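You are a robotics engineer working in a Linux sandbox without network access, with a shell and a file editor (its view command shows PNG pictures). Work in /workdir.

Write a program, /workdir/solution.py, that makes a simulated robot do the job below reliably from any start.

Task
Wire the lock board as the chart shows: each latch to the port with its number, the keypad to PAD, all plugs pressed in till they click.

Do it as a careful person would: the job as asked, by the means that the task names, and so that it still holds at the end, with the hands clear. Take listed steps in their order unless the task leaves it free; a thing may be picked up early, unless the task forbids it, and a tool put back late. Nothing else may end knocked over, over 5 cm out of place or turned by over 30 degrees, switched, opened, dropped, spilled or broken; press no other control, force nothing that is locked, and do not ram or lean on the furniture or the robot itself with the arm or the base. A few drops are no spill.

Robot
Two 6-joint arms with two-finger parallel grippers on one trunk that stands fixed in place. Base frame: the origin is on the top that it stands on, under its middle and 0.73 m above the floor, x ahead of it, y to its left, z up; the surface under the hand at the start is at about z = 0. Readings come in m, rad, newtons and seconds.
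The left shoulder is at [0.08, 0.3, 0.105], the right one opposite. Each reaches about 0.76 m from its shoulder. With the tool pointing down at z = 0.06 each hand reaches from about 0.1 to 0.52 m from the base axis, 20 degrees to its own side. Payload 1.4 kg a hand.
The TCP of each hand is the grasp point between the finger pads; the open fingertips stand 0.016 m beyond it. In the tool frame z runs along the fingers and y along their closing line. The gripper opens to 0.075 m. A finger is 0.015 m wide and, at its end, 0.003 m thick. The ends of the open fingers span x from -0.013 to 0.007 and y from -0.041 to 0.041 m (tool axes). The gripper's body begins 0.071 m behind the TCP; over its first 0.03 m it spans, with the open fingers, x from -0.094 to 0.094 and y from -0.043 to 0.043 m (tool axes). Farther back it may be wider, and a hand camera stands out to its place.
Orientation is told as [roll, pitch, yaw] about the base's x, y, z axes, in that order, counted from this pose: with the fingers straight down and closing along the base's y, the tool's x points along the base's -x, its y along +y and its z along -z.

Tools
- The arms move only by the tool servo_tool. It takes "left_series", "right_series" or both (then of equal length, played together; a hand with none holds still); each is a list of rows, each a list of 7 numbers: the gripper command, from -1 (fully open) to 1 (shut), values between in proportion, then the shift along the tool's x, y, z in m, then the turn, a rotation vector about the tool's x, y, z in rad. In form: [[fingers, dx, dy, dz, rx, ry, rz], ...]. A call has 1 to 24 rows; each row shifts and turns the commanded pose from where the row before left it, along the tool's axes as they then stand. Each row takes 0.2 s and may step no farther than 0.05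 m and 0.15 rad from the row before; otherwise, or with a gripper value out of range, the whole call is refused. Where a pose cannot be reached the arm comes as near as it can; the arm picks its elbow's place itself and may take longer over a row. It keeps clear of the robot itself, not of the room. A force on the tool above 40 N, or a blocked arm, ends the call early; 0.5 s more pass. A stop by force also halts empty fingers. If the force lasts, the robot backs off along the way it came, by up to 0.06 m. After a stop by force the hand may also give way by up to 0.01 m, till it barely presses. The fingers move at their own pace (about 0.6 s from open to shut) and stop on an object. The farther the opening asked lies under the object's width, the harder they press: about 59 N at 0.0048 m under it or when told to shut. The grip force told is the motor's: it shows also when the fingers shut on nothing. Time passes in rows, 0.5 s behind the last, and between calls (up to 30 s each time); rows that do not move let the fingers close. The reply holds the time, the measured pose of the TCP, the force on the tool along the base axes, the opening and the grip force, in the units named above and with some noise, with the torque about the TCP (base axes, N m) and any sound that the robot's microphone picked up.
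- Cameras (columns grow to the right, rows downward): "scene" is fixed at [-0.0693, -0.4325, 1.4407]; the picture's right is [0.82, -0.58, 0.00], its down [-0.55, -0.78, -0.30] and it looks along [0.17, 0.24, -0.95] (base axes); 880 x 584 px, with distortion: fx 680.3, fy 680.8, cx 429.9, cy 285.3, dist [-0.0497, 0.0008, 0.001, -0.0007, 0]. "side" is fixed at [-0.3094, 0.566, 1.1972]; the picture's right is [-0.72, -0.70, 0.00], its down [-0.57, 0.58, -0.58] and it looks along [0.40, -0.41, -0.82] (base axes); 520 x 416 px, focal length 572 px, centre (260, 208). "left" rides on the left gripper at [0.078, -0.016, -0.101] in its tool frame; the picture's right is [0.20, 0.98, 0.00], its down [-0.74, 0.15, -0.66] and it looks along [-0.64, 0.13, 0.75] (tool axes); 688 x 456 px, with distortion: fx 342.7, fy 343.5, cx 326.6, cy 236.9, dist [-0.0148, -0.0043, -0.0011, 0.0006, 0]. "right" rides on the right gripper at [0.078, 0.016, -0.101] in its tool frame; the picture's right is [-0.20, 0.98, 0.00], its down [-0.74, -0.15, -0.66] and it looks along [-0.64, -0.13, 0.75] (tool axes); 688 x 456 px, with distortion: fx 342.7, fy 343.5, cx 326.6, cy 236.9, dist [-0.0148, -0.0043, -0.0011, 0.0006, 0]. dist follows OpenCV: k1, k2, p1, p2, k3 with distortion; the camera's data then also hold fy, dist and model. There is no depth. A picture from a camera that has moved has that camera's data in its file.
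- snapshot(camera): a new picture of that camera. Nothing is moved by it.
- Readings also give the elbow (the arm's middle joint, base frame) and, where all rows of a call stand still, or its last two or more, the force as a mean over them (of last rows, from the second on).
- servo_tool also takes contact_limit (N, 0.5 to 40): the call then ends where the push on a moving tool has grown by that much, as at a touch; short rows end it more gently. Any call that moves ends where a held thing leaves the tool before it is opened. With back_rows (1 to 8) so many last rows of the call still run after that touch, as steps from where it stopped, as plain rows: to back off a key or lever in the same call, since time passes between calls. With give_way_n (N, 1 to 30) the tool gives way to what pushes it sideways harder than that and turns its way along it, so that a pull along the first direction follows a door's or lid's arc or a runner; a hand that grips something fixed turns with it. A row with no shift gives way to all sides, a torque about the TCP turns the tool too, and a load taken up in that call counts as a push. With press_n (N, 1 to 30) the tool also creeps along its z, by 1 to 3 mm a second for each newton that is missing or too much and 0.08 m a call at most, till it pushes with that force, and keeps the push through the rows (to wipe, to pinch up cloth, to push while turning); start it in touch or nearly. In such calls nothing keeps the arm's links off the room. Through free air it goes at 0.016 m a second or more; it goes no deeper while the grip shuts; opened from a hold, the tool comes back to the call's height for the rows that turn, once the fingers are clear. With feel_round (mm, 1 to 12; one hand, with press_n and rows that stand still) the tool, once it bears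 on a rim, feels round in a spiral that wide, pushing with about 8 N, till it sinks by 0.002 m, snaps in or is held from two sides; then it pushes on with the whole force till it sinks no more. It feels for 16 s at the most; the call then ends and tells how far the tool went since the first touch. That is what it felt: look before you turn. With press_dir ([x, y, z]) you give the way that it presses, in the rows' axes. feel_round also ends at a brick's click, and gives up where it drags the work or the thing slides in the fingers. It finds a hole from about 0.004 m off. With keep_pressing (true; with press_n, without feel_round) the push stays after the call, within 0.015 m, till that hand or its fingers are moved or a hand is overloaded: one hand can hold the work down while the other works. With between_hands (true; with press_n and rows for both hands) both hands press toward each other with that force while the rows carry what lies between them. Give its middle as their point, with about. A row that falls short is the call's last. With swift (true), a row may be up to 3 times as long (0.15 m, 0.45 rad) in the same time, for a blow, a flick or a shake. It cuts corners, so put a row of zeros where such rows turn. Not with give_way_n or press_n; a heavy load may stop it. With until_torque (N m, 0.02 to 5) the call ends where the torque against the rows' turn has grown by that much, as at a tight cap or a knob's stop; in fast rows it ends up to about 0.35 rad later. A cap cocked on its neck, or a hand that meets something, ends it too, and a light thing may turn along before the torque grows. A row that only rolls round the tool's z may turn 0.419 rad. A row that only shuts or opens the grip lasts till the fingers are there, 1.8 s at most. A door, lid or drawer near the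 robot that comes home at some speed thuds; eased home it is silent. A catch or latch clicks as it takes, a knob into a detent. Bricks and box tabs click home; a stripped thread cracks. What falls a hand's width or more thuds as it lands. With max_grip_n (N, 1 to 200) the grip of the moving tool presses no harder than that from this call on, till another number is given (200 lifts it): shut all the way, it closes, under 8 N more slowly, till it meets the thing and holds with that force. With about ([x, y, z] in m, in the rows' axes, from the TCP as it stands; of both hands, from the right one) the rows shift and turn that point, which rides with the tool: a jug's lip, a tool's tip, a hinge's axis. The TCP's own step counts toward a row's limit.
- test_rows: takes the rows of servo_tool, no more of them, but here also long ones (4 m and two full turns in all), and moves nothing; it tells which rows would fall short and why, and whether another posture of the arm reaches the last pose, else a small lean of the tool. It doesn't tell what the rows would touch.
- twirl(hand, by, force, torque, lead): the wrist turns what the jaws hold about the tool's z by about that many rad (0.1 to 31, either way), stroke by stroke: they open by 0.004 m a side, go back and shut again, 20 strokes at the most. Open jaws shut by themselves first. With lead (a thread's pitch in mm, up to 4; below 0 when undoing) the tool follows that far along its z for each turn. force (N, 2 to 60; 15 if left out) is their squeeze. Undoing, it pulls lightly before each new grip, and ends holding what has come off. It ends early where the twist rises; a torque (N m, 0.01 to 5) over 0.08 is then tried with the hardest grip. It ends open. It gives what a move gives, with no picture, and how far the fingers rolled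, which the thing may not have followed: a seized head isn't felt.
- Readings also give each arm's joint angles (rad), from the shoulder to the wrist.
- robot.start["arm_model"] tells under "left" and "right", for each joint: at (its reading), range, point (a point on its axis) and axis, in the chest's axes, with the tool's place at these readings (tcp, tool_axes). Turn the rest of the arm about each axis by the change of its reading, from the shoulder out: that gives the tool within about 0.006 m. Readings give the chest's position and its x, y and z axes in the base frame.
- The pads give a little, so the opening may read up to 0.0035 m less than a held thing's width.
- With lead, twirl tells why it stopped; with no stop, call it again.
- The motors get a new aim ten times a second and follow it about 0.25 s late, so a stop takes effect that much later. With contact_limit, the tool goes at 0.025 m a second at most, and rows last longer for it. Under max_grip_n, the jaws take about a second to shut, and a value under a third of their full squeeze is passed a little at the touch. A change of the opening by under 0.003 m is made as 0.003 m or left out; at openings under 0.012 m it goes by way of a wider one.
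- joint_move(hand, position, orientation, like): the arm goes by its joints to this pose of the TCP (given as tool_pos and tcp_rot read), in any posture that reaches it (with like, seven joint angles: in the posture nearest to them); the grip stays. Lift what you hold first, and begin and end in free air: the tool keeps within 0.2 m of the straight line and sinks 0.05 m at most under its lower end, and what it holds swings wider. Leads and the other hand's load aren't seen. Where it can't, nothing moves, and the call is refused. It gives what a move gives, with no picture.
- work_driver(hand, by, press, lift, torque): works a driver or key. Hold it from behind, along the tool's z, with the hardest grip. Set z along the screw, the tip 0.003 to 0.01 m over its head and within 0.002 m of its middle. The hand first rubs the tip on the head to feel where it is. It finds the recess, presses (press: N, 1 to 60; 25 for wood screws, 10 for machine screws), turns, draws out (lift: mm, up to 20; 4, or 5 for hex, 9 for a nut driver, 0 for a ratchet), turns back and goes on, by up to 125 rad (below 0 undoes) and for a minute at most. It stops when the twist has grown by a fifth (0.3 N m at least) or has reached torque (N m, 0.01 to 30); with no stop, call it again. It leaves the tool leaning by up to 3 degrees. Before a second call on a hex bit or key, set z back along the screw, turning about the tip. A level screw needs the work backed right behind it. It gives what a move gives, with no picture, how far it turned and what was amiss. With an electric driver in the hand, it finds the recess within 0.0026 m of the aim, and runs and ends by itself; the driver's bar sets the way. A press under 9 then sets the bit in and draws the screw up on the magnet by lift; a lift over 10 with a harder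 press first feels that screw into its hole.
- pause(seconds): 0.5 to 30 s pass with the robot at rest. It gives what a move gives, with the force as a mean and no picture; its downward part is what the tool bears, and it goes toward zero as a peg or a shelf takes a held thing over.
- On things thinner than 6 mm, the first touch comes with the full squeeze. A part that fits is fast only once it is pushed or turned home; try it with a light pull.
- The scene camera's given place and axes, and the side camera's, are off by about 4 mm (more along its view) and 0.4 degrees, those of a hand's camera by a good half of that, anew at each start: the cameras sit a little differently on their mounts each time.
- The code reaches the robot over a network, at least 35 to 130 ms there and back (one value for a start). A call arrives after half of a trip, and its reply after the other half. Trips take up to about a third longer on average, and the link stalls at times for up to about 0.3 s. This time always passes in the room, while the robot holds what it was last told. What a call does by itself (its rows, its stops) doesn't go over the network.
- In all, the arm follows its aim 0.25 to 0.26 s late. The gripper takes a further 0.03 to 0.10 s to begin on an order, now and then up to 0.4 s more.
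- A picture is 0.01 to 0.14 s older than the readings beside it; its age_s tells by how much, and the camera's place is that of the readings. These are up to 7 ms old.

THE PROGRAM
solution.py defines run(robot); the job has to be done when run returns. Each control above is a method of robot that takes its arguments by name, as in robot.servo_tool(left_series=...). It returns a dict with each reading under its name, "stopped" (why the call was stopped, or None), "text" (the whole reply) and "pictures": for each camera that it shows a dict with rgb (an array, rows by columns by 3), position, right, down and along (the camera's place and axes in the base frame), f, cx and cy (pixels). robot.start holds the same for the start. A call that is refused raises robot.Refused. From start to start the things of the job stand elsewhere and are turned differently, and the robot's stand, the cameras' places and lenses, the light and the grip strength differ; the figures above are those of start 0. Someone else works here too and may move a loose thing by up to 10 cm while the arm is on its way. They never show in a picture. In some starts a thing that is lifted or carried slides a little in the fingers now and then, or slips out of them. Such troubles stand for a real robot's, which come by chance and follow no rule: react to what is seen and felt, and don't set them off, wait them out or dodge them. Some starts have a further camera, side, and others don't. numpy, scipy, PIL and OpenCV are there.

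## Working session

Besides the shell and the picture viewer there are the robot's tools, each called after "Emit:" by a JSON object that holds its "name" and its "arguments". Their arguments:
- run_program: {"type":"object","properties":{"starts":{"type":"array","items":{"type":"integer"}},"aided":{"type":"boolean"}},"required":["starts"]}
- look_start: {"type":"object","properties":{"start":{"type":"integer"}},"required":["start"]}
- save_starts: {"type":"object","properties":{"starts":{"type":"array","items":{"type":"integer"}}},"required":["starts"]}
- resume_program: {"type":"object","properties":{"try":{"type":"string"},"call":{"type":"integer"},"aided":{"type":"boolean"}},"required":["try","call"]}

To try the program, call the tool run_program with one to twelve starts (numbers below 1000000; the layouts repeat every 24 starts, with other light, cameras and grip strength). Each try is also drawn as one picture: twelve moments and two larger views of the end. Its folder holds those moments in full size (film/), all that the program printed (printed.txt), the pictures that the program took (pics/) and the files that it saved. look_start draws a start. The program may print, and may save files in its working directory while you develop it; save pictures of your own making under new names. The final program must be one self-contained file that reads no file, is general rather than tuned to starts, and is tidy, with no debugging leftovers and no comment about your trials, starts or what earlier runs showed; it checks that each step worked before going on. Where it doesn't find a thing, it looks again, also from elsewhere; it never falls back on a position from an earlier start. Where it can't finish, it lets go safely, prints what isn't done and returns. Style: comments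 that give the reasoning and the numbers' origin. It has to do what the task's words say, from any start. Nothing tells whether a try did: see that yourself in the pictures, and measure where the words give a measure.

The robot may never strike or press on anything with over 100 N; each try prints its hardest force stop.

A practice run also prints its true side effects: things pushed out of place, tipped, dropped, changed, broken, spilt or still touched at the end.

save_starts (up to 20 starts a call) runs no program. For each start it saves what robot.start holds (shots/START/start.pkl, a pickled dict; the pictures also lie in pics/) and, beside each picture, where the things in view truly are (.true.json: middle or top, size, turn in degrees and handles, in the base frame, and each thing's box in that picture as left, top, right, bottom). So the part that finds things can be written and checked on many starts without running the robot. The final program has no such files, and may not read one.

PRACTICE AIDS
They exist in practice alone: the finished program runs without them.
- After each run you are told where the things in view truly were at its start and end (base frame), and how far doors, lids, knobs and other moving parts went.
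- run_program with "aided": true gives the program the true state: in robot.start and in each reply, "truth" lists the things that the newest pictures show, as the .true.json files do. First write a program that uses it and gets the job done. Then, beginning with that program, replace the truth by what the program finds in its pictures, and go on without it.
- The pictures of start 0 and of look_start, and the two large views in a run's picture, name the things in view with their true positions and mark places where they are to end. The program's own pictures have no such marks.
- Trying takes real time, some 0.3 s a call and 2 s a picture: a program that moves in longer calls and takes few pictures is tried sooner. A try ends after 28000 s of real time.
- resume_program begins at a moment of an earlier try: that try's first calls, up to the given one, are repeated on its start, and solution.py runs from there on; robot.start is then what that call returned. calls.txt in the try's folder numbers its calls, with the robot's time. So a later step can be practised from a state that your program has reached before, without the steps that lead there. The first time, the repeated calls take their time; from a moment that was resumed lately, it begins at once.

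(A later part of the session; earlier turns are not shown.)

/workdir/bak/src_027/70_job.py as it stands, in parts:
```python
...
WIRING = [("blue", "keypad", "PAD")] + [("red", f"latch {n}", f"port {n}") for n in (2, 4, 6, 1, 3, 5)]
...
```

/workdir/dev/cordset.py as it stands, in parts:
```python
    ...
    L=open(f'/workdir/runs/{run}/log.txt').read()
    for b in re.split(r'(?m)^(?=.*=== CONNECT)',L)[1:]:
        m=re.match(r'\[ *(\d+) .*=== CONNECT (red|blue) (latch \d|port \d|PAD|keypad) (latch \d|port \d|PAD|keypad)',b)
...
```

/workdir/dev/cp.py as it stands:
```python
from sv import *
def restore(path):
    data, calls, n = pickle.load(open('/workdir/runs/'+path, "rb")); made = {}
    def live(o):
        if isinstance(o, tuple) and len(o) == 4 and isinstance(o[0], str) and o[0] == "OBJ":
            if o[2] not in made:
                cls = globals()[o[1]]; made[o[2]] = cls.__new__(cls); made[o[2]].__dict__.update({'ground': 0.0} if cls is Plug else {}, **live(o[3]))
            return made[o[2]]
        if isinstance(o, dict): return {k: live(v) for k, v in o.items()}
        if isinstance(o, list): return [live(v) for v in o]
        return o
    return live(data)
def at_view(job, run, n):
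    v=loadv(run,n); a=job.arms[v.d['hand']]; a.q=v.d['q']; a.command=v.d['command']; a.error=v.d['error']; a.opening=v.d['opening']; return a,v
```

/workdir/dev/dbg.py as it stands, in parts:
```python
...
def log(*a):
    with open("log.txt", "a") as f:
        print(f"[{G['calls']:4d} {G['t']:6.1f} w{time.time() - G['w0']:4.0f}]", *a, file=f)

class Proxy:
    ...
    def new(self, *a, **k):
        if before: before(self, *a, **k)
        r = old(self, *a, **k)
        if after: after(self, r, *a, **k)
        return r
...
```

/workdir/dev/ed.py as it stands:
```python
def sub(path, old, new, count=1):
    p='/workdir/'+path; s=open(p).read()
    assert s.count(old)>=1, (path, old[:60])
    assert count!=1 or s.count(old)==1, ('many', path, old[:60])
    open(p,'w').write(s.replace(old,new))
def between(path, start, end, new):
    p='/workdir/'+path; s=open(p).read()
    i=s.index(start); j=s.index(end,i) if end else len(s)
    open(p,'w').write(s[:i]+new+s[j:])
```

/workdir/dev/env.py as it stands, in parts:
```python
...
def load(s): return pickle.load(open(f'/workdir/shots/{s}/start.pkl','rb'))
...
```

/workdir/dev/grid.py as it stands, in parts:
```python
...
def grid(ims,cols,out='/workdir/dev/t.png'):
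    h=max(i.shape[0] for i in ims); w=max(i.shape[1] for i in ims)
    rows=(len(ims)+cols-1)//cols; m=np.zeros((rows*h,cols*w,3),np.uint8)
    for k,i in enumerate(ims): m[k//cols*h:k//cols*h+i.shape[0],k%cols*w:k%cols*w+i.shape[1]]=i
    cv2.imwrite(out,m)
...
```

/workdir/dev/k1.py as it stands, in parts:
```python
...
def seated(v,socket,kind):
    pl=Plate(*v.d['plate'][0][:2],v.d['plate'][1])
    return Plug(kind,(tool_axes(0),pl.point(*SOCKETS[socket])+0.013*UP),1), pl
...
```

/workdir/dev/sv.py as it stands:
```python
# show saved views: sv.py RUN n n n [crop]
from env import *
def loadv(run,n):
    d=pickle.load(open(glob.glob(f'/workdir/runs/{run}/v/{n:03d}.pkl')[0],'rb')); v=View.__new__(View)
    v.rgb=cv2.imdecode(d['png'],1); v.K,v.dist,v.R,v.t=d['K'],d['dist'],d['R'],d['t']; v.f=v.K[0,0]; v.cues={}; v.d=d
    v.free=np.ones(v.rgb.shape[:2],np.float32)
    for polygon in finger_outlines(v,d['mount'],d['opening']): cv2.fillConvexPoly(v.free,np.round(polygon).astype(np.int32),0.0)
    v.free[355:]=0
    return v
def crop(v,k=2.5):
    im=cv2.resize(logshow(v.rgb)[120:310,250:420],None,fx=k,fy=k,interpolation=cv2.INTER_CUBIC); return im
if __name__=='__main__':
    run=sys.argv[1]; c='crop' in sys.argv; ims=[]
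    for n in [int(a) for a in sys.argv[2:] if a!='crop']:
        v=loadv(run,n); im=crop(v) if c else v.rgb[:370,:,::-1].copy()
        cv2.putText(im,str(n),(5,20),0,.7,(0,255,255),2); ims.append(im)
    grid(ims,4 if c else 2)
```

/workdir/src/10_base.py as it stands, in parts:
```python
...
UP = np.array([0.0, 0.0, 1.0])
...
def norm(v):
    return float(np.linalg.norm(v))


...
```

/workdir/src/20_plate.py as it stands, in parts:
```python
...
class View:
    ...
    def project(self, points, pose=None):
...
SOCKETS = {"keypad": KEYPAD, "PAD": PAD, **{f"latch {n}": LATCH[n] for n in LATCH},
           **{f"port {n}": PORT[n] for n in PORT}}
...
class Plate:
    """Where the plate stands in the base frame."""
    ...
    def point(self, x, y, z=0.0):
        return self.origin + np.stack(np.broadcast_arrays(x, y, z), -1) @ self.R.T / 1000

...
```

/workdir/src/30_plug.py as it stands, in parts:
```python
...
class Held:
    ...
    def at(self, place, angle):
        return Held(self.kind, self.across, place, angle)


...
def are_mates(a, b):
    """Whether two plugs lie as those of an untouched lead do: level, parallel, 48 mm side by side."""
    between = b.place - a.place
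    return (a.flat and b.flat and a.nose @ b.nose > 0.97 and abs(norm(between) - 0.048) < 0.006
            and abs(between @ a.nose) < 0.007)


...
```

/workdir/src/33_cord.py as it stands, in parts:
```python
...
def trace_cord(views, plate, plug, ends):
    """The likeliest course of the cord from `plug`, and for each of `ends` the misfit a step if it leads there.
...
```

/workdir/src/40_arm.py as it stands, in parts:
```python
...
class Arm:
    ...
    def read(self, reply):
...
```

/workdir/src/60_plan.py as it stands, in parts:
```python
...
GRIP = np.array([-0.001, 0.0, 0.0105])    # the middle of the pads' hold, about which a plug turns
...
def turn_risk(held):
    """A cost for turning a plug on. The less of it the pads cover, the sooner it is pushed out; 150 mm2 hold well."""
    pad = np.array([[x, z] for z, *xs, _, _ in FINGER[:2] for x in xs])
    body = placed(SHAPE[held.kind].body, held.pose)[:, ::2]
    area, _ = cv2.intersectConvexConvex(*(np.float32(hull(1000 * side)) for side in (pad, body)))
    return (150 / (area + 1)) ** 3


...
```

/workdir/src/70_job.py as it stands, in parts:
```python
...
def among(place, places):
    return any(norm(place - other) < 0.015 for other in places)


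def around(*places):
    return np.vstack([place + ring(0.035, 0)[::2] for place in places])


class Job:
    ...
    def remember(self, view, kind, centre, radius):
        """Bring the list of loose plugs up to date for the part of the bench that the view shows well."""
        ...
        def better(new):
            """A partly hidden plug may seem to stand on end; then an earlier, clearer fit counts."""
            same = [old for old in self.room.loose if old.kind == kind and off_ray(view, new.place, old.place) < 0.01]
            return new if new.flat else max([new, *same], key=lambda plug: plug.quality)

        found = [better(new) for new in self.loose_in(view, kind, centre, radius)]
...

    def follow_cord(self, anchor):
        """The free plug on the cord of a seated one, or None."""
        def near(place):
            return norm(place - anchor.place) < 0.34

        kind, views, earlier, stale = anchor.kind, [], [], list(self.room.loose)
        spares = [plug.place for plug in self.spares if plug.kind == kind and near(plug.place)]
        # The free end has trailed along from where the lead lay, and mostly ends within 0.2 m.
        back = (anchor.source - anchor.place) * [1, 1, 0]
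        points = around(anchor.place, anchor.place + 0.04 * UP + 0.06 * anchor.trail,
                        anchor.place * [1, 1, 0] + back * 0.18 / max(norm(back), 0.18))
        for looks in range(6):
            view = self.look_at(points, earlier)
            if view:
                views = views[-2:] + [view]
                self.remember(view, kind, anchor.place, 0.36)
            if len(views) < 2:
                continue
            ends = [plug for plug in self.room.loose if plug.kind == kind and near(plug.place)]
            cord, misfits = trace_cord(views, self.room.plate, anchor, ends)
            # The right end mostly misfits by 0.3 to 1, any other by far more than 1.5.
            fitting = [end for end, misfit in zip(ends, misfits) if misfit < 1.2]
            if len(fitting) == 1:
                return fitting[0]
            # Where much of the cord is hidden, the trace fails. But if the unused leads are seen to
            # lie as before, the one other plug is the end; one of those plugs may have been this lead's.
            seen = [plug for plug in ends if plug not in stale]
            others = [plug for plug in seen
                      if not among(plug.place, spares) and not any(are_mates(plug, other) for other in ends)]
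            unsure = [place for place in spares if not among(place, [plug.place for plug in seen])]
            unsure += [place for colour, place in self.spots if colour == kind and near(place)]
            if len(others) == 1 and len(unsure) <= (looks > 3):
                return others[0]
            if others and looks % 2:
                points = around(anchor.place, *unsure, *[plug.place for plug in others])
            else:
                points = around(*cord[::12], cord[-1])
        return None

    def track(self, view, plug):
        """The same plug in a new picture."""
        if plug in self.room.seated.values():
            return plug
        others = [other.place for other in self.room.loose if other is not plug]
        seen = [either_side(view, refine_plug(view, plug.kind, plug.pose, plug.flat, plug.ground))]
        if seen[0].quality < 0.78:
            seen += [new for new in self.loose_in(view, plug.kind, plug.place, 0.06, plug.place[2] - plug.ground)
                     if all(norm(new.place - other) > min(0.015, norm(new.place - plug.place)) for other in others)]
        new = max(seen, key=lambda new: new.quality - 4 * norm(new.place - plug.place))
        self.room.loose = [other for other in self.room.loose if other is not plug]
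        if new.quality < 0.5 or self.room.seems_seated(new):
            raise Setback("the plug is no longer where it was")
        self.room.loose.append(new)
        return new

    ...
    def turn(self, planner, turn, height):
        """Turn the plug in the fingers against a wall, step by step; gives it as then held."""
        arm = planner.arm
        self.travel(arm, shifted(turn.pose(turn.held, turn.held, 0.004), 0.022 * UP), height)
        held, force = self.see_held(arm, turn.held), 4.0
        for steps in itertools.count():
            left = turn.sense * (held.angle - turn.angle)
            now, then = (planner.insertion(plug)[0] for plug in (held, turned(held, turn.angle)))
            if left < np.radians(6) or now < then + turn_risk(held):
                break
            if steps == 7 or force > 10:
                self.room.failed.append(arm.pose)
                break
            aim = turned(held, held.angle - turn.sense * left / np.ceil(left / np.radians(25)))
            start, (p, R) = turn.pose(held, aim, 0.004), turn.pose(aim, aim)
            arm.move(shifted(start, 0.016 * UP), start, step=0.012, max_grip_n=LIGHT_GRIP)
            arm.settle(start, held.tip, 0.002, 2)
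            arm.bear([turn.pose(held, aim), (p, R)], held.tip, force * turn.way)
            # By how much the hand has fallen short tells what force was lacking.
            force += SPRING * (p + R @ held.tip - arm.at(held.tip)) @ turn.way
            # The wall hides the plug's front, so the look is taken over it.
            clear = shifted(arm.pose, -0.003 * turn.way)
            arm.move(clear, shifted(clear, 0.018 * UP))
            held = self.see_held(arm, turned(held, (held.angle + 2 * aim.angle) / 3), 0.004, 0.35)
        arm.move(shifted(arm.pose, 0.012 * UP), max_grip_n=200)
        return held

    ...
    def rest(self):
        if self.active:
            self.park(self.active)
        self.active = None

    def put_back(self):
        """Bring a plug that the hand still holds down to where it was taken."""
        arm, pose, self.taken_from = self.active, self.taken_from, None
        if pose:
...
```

```bash
cd /workdir/dev; cat > cordstat2.py <<'E'
import pickle,numpy as np
np.set_printoptions(precision=2,suppress=True,linewidth=200)
E=pickle.load(open('ea.pkl','rb'))+pickle.load(open('eb.pkl','rb'))
R=np.array([r for e in E for r in e[3]],float); t=R[:,0]>0
for k in (3,4):
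    print('true',np.percentile(R[t,k],[10,50,70,80,85,90,95]),'n',t.sum(), 'under', [(th,(R[t,k]<th).sum()) for th in (0.8,1,1.2,1.4,1.6)])
    print('wrong',np.sort(R[~t,k])[:30],'n',(~t).sum())
for e in E:
    w=[r for r in e[3] if not r[0] and r[3]<1.6]
    if w: print(e[:3],'true',[np.array(r[1:]) for r in e[3] if r[0]],'wrong',[np.array(r[1:],float) for r in w])
E
python3 cordstat2.py | sed 's/np.int64//g; s/array//g'
```

```text
true [ 0.26  0.46  0.68  0.81  1.    2.4  11.19] n 310 under [(0.8, (247)), (1, (263)), (1.2, (269)), (1.4, (271)), (1.6, (274))]
wrong [0.28 0.33 0.4  0.46 0.53 0.63 0.66 0.67 0.68 0.7  0.74 0.78 0.78 0.79 0.79 0.81 0.83 0.86 0.87 0.89 0.89 0.89 0.92 0.92 0.94 0.97 0.97 0.97 1.   1.  ] n 418
true [0.26 0.46 0.68 0.84 1.05 2.05 6.35] n 310 under [(0.8, (241)), (1, (262)), (1.2, (269)), (1.4, (274)), (1.6, (274))]
wrong [0.28 0.33 0.4  0.46 0.53 0.66 0.66 0.68 0.7  0.72 0.74 0.78 0.78 0.79 0.81 0.83 0.84 0.86 0.87 0.89 0.89 0.89 0.92 0.92 0.94 0.97 0.97 0.97 0.97 1.  ] n 418
('039_start49', 988, 245) true [([0.  , 0.8 , 0.27, 0.27])] wrong [([0.  , 0.66, 0.33, 0.33])]
('039_start49', 988, 246) true [([0.  , 0.72, 0.46, 0.46])] wrong [([0.  , 0.84, 0.53, 0.53])]
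('039_start49', 1112, 280) true [([0.  , 0.95, 0.25, 0.25])] wrong [([1.  , 0.92, 0.74, 0.74])]
('039_start49', 1112, 281) true [([0.  , 0.83, 0.32, 0.32])] wrong [([1.  , 0.89, 1.01, 1.01])]
('039_start49', 1112, 282) true [([0.  , 0.79, 0.33, 0.33])] wrong [([1.  , 0.89, 0.86, 0.86])]
('039_start49', 1112, 283) true [([0.  , 0.87, 0.33, 0.33])] wrong [([1.  , 0.91, 0.81, 0.81])]
('039_start49', 1134, 287) true [([0.  , 0.94, 0.27, 0.27])] wrong [([1.  , 0.92, 0.7 , 0.7 ])]
('039_start49', 1134, 288) true [([0.  , 0.83, 0.34, 0.34])] wrong [([1.  , 0.86, 0.89, 0.89])]
('039_start49', 1134, 289) true [([0.  , 0.76, 0.34, 0.34])] wrong [([1.  , 0.9 , 0.92, 0.92])]
('039_start49', 1134, 290) true [([0.  , 0.83, 0.33, 0.33])] wrong [([1.  , 0.9 , 0.66, 0.66])]
('039_start51', 632, 154) true [([0.  , 0.77, 0.48, 0.46])] wrong [([1.  , 0.68, 0.79, 0.89]), ([1.  , 0.96, 1.07, 2.01])]
('039_start54', 492, 144) true [([0.  , 0.95, 0.4 , 0.4 ])] wrong [([1.  , 0.94, 1.09, 0.97]), ([1.  , 0.82, 0.89, 1.26])]
('039_start54', 492, 145) true [([0.  , 0.95, 0.44, 0.44])] wrong [([1.  , 0.76, 1.  , 1.  ])]
('039_start55', 630, 178) true [([0.  , 0.89, 0.45, 0.45])] wrong [([1.  , 0.84, 0.97, 0.97]), ([1.  , 0.79, 1.  , 1.04])]
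('039_start56', 262, 76) true [([0.  , 0.93, 0.51, 0.44])] wrong [([1.  , 0.7 , 1.25, 1.19])]
('039_start56', 514, 148) true [([0.  , 0.93, 0.35, 0.34])] wrong [([1.  , 0.86, 0.97, 0.97])]
('039_start56', 514, 149) true [([0.  , 0.93, 0.51, 0.5 ])] wrong [([1.  , 0.86, 1.11, 1.11])]
('039_start56', 514, 150) true [([0.  , 0.93, 0.52, 0.52])] wrong [([1.  , 0.86, 1.13, 1.13])]
('039_start56', 514, 151) true [([0.  , 0.96, 0.6 , 0.6 ])] wrong [([1.  , 0.86, 1.17, 1.17])]
('039_start68', 365, 105) true [([0.  , 0.89, 0.32, 0.32])] wrong [([1.  , 0.82, 0.78, 0.78])]
('041_start27', 252, 75) true [([0.  , 0.76, 0.31, 0.31])] wrong [([1.  , 0.87, 0.63, 0.66]), ([1.  , 0.96, 1.3 , 1.63])]
('041_start27', 252, 76) true [([0.  , 0.73, 0.38, 0.38])] wrong [([1.  , 0.91, 1.18, 1.18])]
('041_start27', 591, 171) true [([0.  , 0.84, 0.4 , 0.4 ])] wrong [([1.  , 0.76, 0.87, 0.87])]
('041_start28', 312, 89) true [([0.  , 0.79, 0.35, 0.35])] wrong [([0.  , 0.7 , 0.46, 0.46]), ([1.  , 0.68, 0.4 , 0.4 ])]
('041_start28', 312, 90) true [([0.  , 0.74, 0.41, 0.41])] wrong [([0.  , 0.71, 0.92, 0.92]), ([1.  , 0.7 , 0.89, 0.89])]
('041_start28', 312, 91) true [([0.  , 0.74, 0.42, 0.42])] wrong [([0.  , 0.71, 1.26, 1.26])]
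('041_start33', 264, 78) true [([0.  , 0.95, 0.45, 0.43])] wrong [([1.  , 0.85, 0.28, 0.28])]
('041_start37', 593, 181) true [([0.  , 0.92, 0.25, 0.25])] wrong [([1.  , 0.79, 0.78, 0.78])]
('041_start41', 528, 145) true [([0.  , 0.9 , 1.04, 1.06])] wrong [([1.  , 0.93, 0.67, 0.84])]
('041_start41', 528, 146) true [([0.  , 0.87, 0.4 , 0.4 ])] wrong [([1.  , 0.94, 0.83, 0.83]), ([0.  , 0.87, 0.94, 0.94])]
('041_start41', 632, 180) true [([0.  , 0.86, 0.25, 0.25])] wrong [([0.  , 0.92, 0.68, 0.68])]
('041_start44', 134, 41) true [([0.  , 0.82, 0.39, 0.39])] wrong [([1.  , 0.86, 0.79, 0.79])]
('041_start44', 231, 73) true [([ 0.  ,  0.75, 22.65, 14.97])] wrong [([1.  , 0.94, 1.22, 1.41]), ([1.  , 0.86, 1.01, 1.01])]
('041_start46', 234, 70) true [([0.  , 0.9 , 0.24, 0.24])] wrong [([1.  , 0.88, 1.  , 1.04]), ([1.  , 0.72, 0.97, 0.97])]
```

```bash
cd /workdir/dev; cp ../bak/src_041/33_cord.py ../src/33_cord.py; cat > e.py <<'E'
from ed import *
between('src/70_job.py','    def follow_cord(self, anchor):','    def track(self','''    def follow_cord(self, anchor):
        """The free plug on the cord of a seated one; None unless that is sure, as all red leads look alike."""
        def near(place):
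            return norm(place - anchor.place) < 0.34

        room, kind, stale = self.room, anchor.kind, list(self.room.loose)
        spares = [plug.place for plug in self.spares if plug.kind == kind and near(plug.place)]
        begun = sum((a in room.seated) != (b in room.seated) for colour, a, b in WIRING if colour == kind)
        # The free end has trailed along from where the lead lay, and mostly ends within 0.2 m.
        back = (anchor.source - anchor.place) * [1, 1, 0]
        points = around(anchor.place, anchor.place + 0.04 * UP + 0.06 * anchor.trail,
                        anchor.place * [1, 1, 0] + back * 0.18 / max(norm(back), 0.18))
        views, earlier, verdicts = [], [], []
        for looks in range(6):
            view = self.look_at(points, earlier)
            if view:
                views = views[-2:] + [view]
                self.remember(view, kind, anchor.place, 0.36)
            if len(views) < 2:
                continue
            # Unused leads lie where they lay, or were moved whole. Rivals are the plugs that may pass
            # for the end all the same: unused ones that are gone from their places, and other free ends.
            plugs = [plug for plug in room.loose if plug.kind == kind and near(plug.place)]
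            ends = [plug for plug in plugs
                    if not among(plug.place, spares) and not any(are_mates(plug, other) for other in plugs)]
            rivals = begun - 1 + sum(not among(place, [plug.place for plug in plugs]) for place in spares)
            # The right end mostly misfits by 0.3 to 1. Where cords cross, so may a wrong one; so with
            # rivals about, looks from several sides have to agree.
            cord, misfits = trace_cord(views, room.plate, anchor, ends)
            fitting = [end for end, misfit in zip(ends, misfits) if misfit < 1.2]
            if len(fitting) == 1:
                verdicts.append(fitting[0].place)
                needed = 3 if len(ends) <= rivals else 2 if len(ends) > 1 else 1
                if sum(among(place, verdicts[-1:]) for place in verdicts) >= needed:
                    return fitting[0]
            # Where much of the cord is hidden, the trace fails. But if all unused plugs are seen
            # in their places, the one other plug is the end.
            unsure = [place for place in spares if not among(place, [new.place for new in plugs if new not in stale])]
            unsure += [place for colour, place in self.spots if colour == kind and near(place)]
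            if len(ends) == begun == 1 and ends[0] not in stale and not unsure:
                return ends[0]
            if fitting or ends and looks % 2:
                points = around(anchor.place, *[end.place for end in ends], *([] if fitting else unsure))
            else:
                points = around(anchor.place, *cord[13::12] * [1, 1, 0])
        return None

''')
sub('src/70_job.py','''            return new if new.flat else max([new, *same], key=lambda plug: plug.quality)
''','''            return new if new.flat else copy.copy(max([new, *same], key=lambda plug: plug.quality))
''')
sub('src/70_job.py','''        if self.active:
            self.room.failed.append(self.active.pose)
''','''        if self.active:
            self.room.failed.append(self.active.pose)
            # What was seen of the plugs by the hand may have been wrong, so they are to be seen anew.
            doubted = [plug for plug in self.room.loose if norm(plug.place - self.active.at(GRIP)) < 0.07]
            self.room.loose = [plug for plug in self.room.loose if plug not in doubted]
            self.spots += [(plug.kind, plug.place) for plug in doubted]
''')
sub('src/60_plan.py','''    """A cost for turning a plug on. The less of it the pads cover, the sooner it is pushed out; 150 mm2 hold well."""
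''','''    """A cost for turning a plug on. The less of it the pads cover, the sooner it is pushed out:
    150 mm2 hold it well, and under 30 mm2 it is about to be squeezed from the fingertips."""
''')
sub('src/60_plan.py','''    return (150 / (area + 1)) ** 3
''','''    return (150 / area) ** 3 if area > 30 else np.inf
''')
sub('src/70_job.py',"or now < then + turn_risk(held):","or now <= then + turn_risk(held):")
E
python3 e.py; cat > cordsim.py <<'E'
# replay follow_cord with the recorded views
import sys,re
from cp import *
S=pickle.load(open(sys.argv[1],'rb'))
class Out(Exception): pass
for s in S:
    job=restore(f"{s['run']}/cp{s['call']:04d}.pkl"); seq=iter(s['steps']); used=[0]
    def look_at(*a):
        n=next(seq,None)
        if n is None: raise Out
        used[0]+=1; return loadv(s['run'],n[0])
    job.look_at=look_at
    anchor=[p for p in job.room.seated.values() if norm(p.place-s['anchor'][1][1])<0.001][0]
    try:
        e=job.follow_cord(anchor); r='none' if e is None else 'same' if s['end'] is not None and norm(e.place-s['end'])<0.015 else 'OTHER'
    except Out: r='more'
    print(r,len(s['steps']),used[0],s['run'],s['call'],s['socket'],flush=True)
E
export OMP_NUM_THREADS=1 OPENBLAS_NUM_THREADS=1; time (python3 cordsim.py ca.pkl > sa.txt & python3 cordsim.py cb.pkl > sb.txt; wait); cat sa.txt sb.txt | cut -d' ' -f1-3 | sort | uniq -c; cat sa.txt sb.txt | grep -v same
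```

```text
      1 OTHER 5 3
     41 more 2 2
      7 more 3 3
      3 more 4 4
      1 more 5 5
      3 none 6 6
    184 same 2 2
     12 same 3 2
      4 same 3 3
      2 same 4 4
      3 same 5 2
more 2 2 039_start49 321 port 2
more 2 2 039_start49 410 port 4
more 2 2 039_start49 574 port 4
more 2 2 039_start49 592 port 4
more 2 2 039_start49 652 port 4
none 6 6 039_start49 988 port 1
more 5 5 039_start49 1244 port 5
more 2 2 039_start50 366 port 6
more 2 2 039_start51 551 port 2
more 2 2 039_start52 511 port 6
more 2 2 039_start52 630 port 1
more 2 2 039_start52 712 port 3
more 2 2 039_start52 945 port 5
more 2 2 039_start54 859 latch 3
more 2 2 039_start54 900 latch 3
more 2 2 039_start54 992 port 5
more 2 2 039_start54 1023 port 5
more 3 3 039_start54 1058 port 5
more 2 2 039_start54 1125 port 5
more 2 2 039_start55 166 PAD
more 2 2 039_start56 61 PAD
more 2 2 039_start59 535 port 1
none 6 6 039_start66 111 PAD
more 2 2 039_start66 149 PAD
more 2 2 039_start66 389 port 6
more 2 2 039_start68 140 port 2
none 6 6 039_start68 453 port 6
more 4 4 039_start68 532 port 6
more 2 2 039_start68 557 port 6
more 3 3 039_start68 599 port 6
more 2 2 041_start27 171 port 2
more 2 2 041_start27 351 port 6
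more 2 2 041_start27 361 port 6
more 2 2 041_start27 372 port 6
more 2 2 041_start27 429 port 6
more 2 2 041_start28 191 port 2
more 3 3 041_start28 279 port 4
more 4 4 041_start28 312 port 4
more 2 2 041_start28 390 port 6
more 3 3 041_start33 148 port 2
more 3 3 041_start37 424 port 2
more 3 3 041_start39 241 port 4
more 2 2 041_start39 337 port 6
more 2 2 041_start41 443 port 1
more 3 3 041_start41 632 port 5
more 2 2 041_start43 238 port 4
more 2 2 041_start43 247 port 4
more 2 2 041_start43 362 port 4
OTHER 5 3 041_start44 231 port 4
more 2 2 041_start46 48 PAD
more 2 2 041_start46 127 port 2
more 2 2 041_start46 333 port 6
more 2 2 041_start47 329 port 6
more 4 4 041_start48 256 port 4
more 2 2 041_start48 352 port 6
more 2 2 041_start48 379 port 6
real	4m2.031s
user	7m36.373s
sys	0m6.452s
```

```bash
cd /workdir; for d in runs/041_*; do echo "$(basename $d): $(grep -h 'RAISED\|CONNECT press\|CONNECT inspect' $d/log.txt | sed 's/\[ *\([0-9]*\) [^]]*\] */\1 /; s/=== CONNECT//; s/np.float64//g' | tr '\n' ';' | tr -s ' ')"; done; cat > dev/rises.py <<'E'
import re,glob,sys,collections,numpy as np
rows=[]
for f in sorted(glob.glob('/workdir/runs/'+sys.argv[1]+'*/log.txt')):
    for b in re.split(r'(?m)^(?=.*=== CONNECT)',open(f).read())[1:]:
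        if 'CONNECT inspect' not in b[:60]: continue
        d=collections.defaultdict(list); tr={}
        for m in re.finditer(r'rise (.*): (\S+) w(\S+) \[(.*)\]',b):
            d[m[1]].append((float(m[2]),float(m[3])))
            if m[4]: tr[m[1]]=float(m[4].split(',')[0])
        for k,v in d.items():
            r,w=np.array([(0,.45),*v]).T
            rows.append((tr.get(k,0),r@w/w.sum(),w.sum()))
R=np.array(rows)
for z in sorted(set(R[:,0])):
    m=R[:,0]==z; print(z,m.sum(),np.percentile(R[m,1],[0,10,50,90,100]).round(2),'w',np.percentile(R[m,2],[0,10,50]).round(1))
E
python3 dev/rises.py 041
```

```text
041_start27: 790 inspect;806 RAISED {'keypad': (1.6), 'port 1': (1.0)};806 press keypad;821 press port 1;835 inspect;843 RAISED {};
041_start28: 735 inspect;747 RAISED {'port 1': (2.8)};747 press port 1;762 inspect;770 RAISED {};
041_start33: 737 inspect;747 RAISED {};
041_start37: 406 inspect;424 RAISED {'keypad': (1.2)};813 inspect;825 RAISED {'port 6': (2.4)};825 press port 6;840 inspect;850 RAISED {'port 6': (1.3)};850 press port 6;864 inspect;872 RAISED {};
041_start39: 675 inspect;689 RAISED {'port 1': (1.0)};689 press port 1;704 inspect;712 RAISED {'port 4': (1.1)};712 press port 4;727 inspect;735 RAISED {'port 4': (1.9)};735 press port 4;749 inspect;757 RAISED {'port 1': (1.1)};757 press port 1;771 inspect;783 RAISED {};
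041_start41: 678 inspect;696 RAISED {'latch 3': (1.7)};800 inspect;810 RAISED {};
041_start43: 738 inspect;748 RAISED {};
041_start44: 816 inspect;824 RAISED {'port 3': (2.2)};824 press port 3;838 inspect;846 RAISED {'port 3': (1.0)};846 press port 3;861 inspect;869 RAISED {};
041_start45: 782 inspect;788 RAISED {};
041_start46: 926 inspect;942 RAISED {'port 3': (1.1)};942 press port 3;957 inspect;967 RAISED {'port 3': (1.2)};967 press port 3;982 inspect;992 RAISED {};
041_start47: 718 inspect;732 RAISED {};
041_start48: 743 inspect;755 RAISED {'latch 4': (1.3), 'latch 5': (3.8)};755 press latch 4;770 press latch 5;784 inspect;794 RAISED {};
0.0 107 [-1.07 -0.37  0.14  0.87  2.41] w [ 2.2  7.9 22. ]
0.031 146 [-2.86 -0.36 -0.05  0.41  0.88] w [ 6.6 15.9 32.8]
0.032 109 [-1.98 -0.28  0.3   0.89  1.95] w [ 6.   8.2 16. ]
0.033 3 [0.56 0.7  1.27 2.47 2.77] w [ 9.2 11.2 19.6]
0.034 4 [1.04 1.24 1.92 3.31 3.81] w [ 7.  13.6 36.2]
```

```bash
cd /workdir; grep -h "rise port 3\|press port 3\|RAISED\|bear.*-18" runs/041_start44/log.txt | tail -22 | cut -c1-170; echo; grep -h "rise port 6\|press port 6\|RAISED\|bear.*-18" runs/041_start37/log.txt | tail -24 | cut -c1-170;  echo; grep -h "rise port 4\|press port\|RAISED\|bear.*-18" runs/041_start39/log.txt | tail -34 | cut -c1-170
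```

```text
[ 572  829.3 w1243]       bear [ -0.  -0. -18.] aim [-18. 150.   9.] got [-19.5 149.9   7.4] F [-0.1 -0.3 21.6] rot [ 0.   0.1 -0.1]
[ 621  892.6 w1354]       bear [ -0.  -0. -18.] aim [-42.  28.   9.] got [-43.9  27.7   7.4] F [-2.  -0.4 19.2] rot [ 0.7 -0.5 -0.2]
[ 812 1139.7 w1770]       bear [ -0.  -0. -18.] aim [  0. -28.   9.] got [ -1.9 -26.9   6.4] F [-0.8 -0.6 21.4] rot [0.  0.4 0.1]
[ 818 1145.6 w1779]     rise port 3: 2.18 w7.1 [0.034]
[ 820 1148.6 w1782]     rise port 3: 2.33 w4.6 [0.034]
[ 822 1150.9 w1784]     rise port 3: 2.31 w5.6 [0.034]
[ 824 1153.5 w1787]     rise port 3: 2.08 w11.4 [0.034]
[ 824 1153.5 w1787]   RAISED {'port 3': np.float64(2.2)}
[ 824 1153.5 w1787] === CONNECT press port 3
[ 834 1166.6 w1805]       bear [ -0.  -0. -18.] aim [-42.  28.   9.] got [-43.8  28.6   5.2] F [ 0.9  1.1 17.8] rot [-0.   0.3  0.1]
[ 840 1172.6 w1814]     rise port 3: 1.40 w5.5 [0.034]
[ 842 1174.7 w1816]     rise port 3: 0.73 w17.9 [0.034]
[ 844 1176.7 w1818]     rise port 3: 1.25 w9.4 [0.034]
[ 846 1177.9 w1820]     rise port 3: 1.26 w10.1 [0.034]
[ 846 1177.9 w1820]   RAISED {'port 3': np.float64(1.0)}
[ 846 1177.9 w1820] === CONNECT press port 3
[ 857 1191.6 w1840]       bear [ -0.  -0. -18.] aim [-42.  28.   9.] got [-45.2  29.5   4.6] F [-1.1 -3.2 16.7] rot [-0.1  0.6  0.1]
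[ 863 1197.8 w1847]     rise port 3: 1.12 w5.9 [0.033]
[ 865 1199.7 w1849]     rise port 3: -0.05 w14.0 [0.033]
[ 867 1201.7 w1851]     rise port 3: 1.32 w4.4 [0.033]
[ 869 1203.7 w1854]     rise port 3: 1.28 w3.1 [0.033]
[ 869 1203.7 w1854]   RAISED {}

[ 774 1217.5 w1850]       bear [ -0.  -0. -18.] aim [-98. 150.   9.] got [-99.4 151.5   7.5] F [ 0.   1.7 18.1] rot [-0.2 -0.2  0.2]
[ 789 1245.2 w1872]       bear [-1.9  2.  -2.6] aim [-189.6  278.9    6.5] got [-183.7  271.5   14. ] F [  0.7 -10.4  18. ] rot [-2.2 -1.3 -1.5]
[ 809 1275.4 w1932]       bear [ -0.  -0. -18.] aim [  0. -28.   9.] got [ -2.3 -26.6   3.7] F [-3.4  0.4 20.2] rot [0.3 0.1 0.2]
[ 815 1282.0 w1940]     rise port 6: 3.30 w6.6 []
[ 817 1285.0 w1943]     rise port 6: 1.62 w3.3 []
[ 820 1295.3 w1948]     rise port 6: 0.64 w2.1 []
[ 823 1303.0 w1952]     rise port 6: 2.23 w10.5 []
[ 825 1305.2 w1954]     rise port 6: 4.76 w1.5 []
[ 825 1305.2 w1954]   RAISED {'port 6': np.float64(2.4)}
[ 825 1305.2 w1954] === CONNECT press port 6
[ 836 1321.8 w1976]       bear [ -0.  -0. -18.] aim [-42. -28.   9.] got [-42.4 -26.5   7.3] F [-0.2 -0.1 15.8] rot [ 0.5  0.  -0. ]
[ 842 1327.7 w1985]     rise port 6: 0.95 w2.4 []
[ 844 1330.9 w1988]     rise port 6: 2.22 w2.0 []
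[ 846 1333.2 w1990]     rise port 6: 1.16 w6.4 []
[ 848 1334.6 w1992]     rise port 6: 1.25 w6.1 []
[ 850 1336.8 w1994]     rise port 6: 0.81 w0.0 []
[ 850 1336.8 w1994]   RAISED {'port 6': np.float64(1.3)}
[ 850 1336.8 w1994] === CONNECT press port 6
[ 860 1349.7 w2014]       bear [ -0.  -0. -18.] aim [-42. -28.   9.] got [-44.1 -26.1   7.3] F [-2.6  1.2 15.3] rot [0.7 0.3 0. ]
[ 866 1355.4 w2022]     rise port 6: -0.46 w5.1 []
[ 868 1358.5 w2025]     rise port 6: 0.95 w2.3 []
[ 870 1360.7 w2027]     rise port 6: -0.43 w3.7 []
[ 872 1362.8 w2029]     rise port 6: -0.41 w3.1 []
[ 872 1362.8 w2029]   RAISED {}

[ 677  951.9 w1549]     rise port 4: 0.55 w2.5 [0.032]
[ 681  957.5 w1554]     rise port 4: 0.02 w1.4 [0.032]
[ 683  959.6 w1556]     rise port 4: 1.19 w5.7 [0.032]
[ 685  963.5 w1559]     rise port 4: 0.89 w5.3 [0.032]
[ 687  965.6 w1562]     rise port 4: 1.10 w3.9 [0.032]
[ 689  968.6 w1564]     rise port 4: 0.89 w8.2 [0.032]
[ 689  968.6 w1564]   RAISED {'port 1': np.float64(1.0)}
[ 689  968.6 w1564] === CONNECT press port 1
[ 700  981.0 w1584]       bear [ -0.  -0. -18.] aim [42. 28.  9.] got [39.3 31.3  5.9] F [-1.2  0.6 18.2] rot [0.5 0.7 0.3]
[ 706  987.8 w1594]     rise port 4: 1.07 w3.1 [0.032]
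[ 708  990.6 w1597]     rise port 4: 4.40 w0.8 [0.032]
[ 710  992.7 w1599]     rise port 4: 0.55 w3.8 [0.032]
[ 712  994.9 w1601]   RAISED {'port 4': np.float64(1.1)}
[ 712  994.9 w1601] === CONNECT press port 4
[ 723 1009.1 w1621]       bear [ -0.  -0. -18.] aim [ 42. -28.   9.] got [ 41.8 -27.5   5.4] F [-1.8  0.3 13.1] rot [ 0.2  0.2 -0. ]
[ 729 1015.4 w1628]     rise port 4: 1.08 w4.6 [0.032]
[ 733 1021.0 w1633]     rise port 4: 4.60 w2.0 [0.032]
[ 735 1023.0 w1636]     rise port 4: 1.87 w5.1 [0.032]
[ 735 1023.0 w1636]   RAISED {'port 4': np.float64(1.9)}
[ 735 1023.0 w1636] === CONNECT press port 4
[ 745 1036.2 w1656]       bear [ -0.  -0. -18.] aim [ 42. -28.   9.] got [ 39.7 -28.3   6.9] F [-2.1  1.4 17.7] rot [ 0.5  0.4 -0.1]
[ 751 1042.4 w1664]     rise port 4: 1.09 w4.0 [0.031]
[ 755 1048.0 w1671]     rise port 4: -0.29 w1.7 [0.031]
[ 757 1049.2 w1674]     rise port 4: 1.04 w3.5 [0.031]
[ 757 1049.2 w1674]   RAISED {'port 1': np.float64(1.1)}
[ 757 1049.2 w1674] === CONNECT press port 1
[ 767 1062.2 w1686]       bear [ -0.  -0. -18.] aim [42. 28.  9.] got [41.6 29.7  5.2] F [ 4.6 -0.8 15.7] rot [ 0.2  0.1 -0. ]
[ 773 1068.5 w1693]     rise port 4: 0.42 w2.7 [0.031]
[ 775 1071.4 w1695]     rise port 4: 3.40 w0.9 [0.031]
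[ 777 1073.8 w1698]     rise port 4: 0.69 w6.5 [0.031]
[ 779 1076.9 w1701]     rise port 4: 0.33 w2.6 [0.031]
[ 781 1078.9 w1703]     rise port 4: 0.02 w2.5 [0.031]
[ 783 1081.4 w1705]     rise port 4: 0.04 w0.0 [0.031]
[ 783 1081.4 w1705]   RAISED {}
```

```bash
cd /workdir/dev; cat > zoom.py <<'E'
# zoom.py RUN socket n n ...
from cp import *
run,sock=sys.argv[1:3]; ims=[]
for n in map(int,sys.argv[3:]):
    v=loadv(run,n); pl=Plate(*v.d['plate'][0][:2],v.d['plate'][1]); c=pl.point(*SOCKETS[sock],13)
    u=v.project(c[None])[0]; r=0.028*v.f/((c-v.t)@v.R[:,2]); k=170/r
    M=np.array([[k,0,170-k*u[0]],[0,k,170-k*u[1]]]); im=cv2.warpAffine(v.rgb[...,::-1].copy(),M,(340,340),flags=cv2.INTER_CUBIC)
    im=np.uint8(255*(im/255.)**0.7)
    tr=[(t['centre'][2],t['tilt']) for t in v.d['truth'] or [] if t['name'].endswith('plug') and norm(np.array(t['centre'])+v.d['error'][8:11]-c)<0.022]
    cv2.putText(im,f'{n} {tr}',(5,20),0,.5,(0,255,255),1); ims.append(im)
grid(ims,4)
E
grep " v[0-9]* " ../runs/041_start44/log.txt | tail -18 | cut -c1-100
```

```text
[ 809 1134.6 w1757]   v214 right [ -0.6 -27.   47.6] f-90 t-14 r0 marks 6 d[ 0.4 -0.2  0.6] TIP [ -0
[ 811 1137.7 w1765]   v215 right [ -0.  -24.4  45.6] f-90 t-15 r0 marks 5 d[-0.8  0.9  0.2] TIP [ -0
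[ 818 1145.6 w1779]   v216 right [-149.2 -112.   144.2] f-120 t-15 r0 marks 12 d[-0.3 -0.1 -0.1] 
[ 820 1148.6 w1782]   v217 right [-212.6  -96.5  141.6] f-180 t-15 r-0 marks 18 d[ 0.1 -0.5  0.1] 
[ 822 1150.9 w1784]   v218 right [-94.8   5.4 159. ] f-180 t-30 r-0 marks 12 d[-0.3 -0.8 -0. ] 
[ 824 1153.5 w1786]   v219 right [-61.4 -66.5 155. ] f-120 t-30 r0 marks 6 d[-0.7  1.2 -0. ] 
[ 826 1156.5 w1789]   v220 right [-57.9  21.5  89.8] f-165 t-15 r-0 marks 8 d[ 0.8 -1.   0.3] 
[ 828 1158.1 w1791]   v221 right [-50.8  28.9  55.7] f-165 t-15 r-0 marks 8 d[-0.9  1.3  0.5] 
[ 840 1172.6 w1814]   v222 right [-174.4  -77.6  141.2] f-180 t-14 r-1 marks 19 d[ 0.5 -0.6  0. ] 
[ 842 1174.7 w1816]   v223 right [-65.  -79.7 153.7] f-180 t-30 r-0 marks 7 d[-0.8  1.4  0.6] 
[ 844 1176.7 w1818]   v224 right [-78.7 -25.1 157.6] f-150 t-30 r-0 marks 8 d[ 0.3 -1.8  0. ] 
[ 846 1177.9 w1820]   v225 right [-61.8 -22.2 156. ] f-150 t-30 r-0 marks 7 d[-0.9  1.8 -0.2] 
[ 848 1180.2 w1823]   v226 right [-60.1  23.   90. ] f-165 t-15 r-0 marks 10 d[ 0.8 -1.   0.2] 
[ 850 1181.9 w1825]   v227 right [-50.8  28.5  53.6] f-165 t-15 r-0 marks 7 d[-0.8  1.2  0.1] 
[ 863 1197.8 w1847]   v228 right [-172.2  -73.4  141.6] f180 t-15 r-0 marks 20 d[ 0.5 -0.8  0. ] 
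[ 865 1199.7 w1849]   v229 right [-65.9 -81.  153.6] f-179 t-30 r-0 marks 7 d[-1.1  1.6  0.3] 
[ 867 1201.7 w1851]   v230 right [-59.  -25.8 157.7] f-150 t-30 r-1 marks 6 d[ 0.3 -1.3  0.3] 
[ 869 1203.7 w1853]   v231 right [-20.2 -64.8 157.5] f-119 t-30 r0 marks 5 d[-0.7  1.7 -0.3] 
```

```bash
cd /workdir/dev; python3 zoom.py 041_start44 "port 3" 216 217 219 221 222 223 225 227 228 229 230 231
```

```text
(no output)
```

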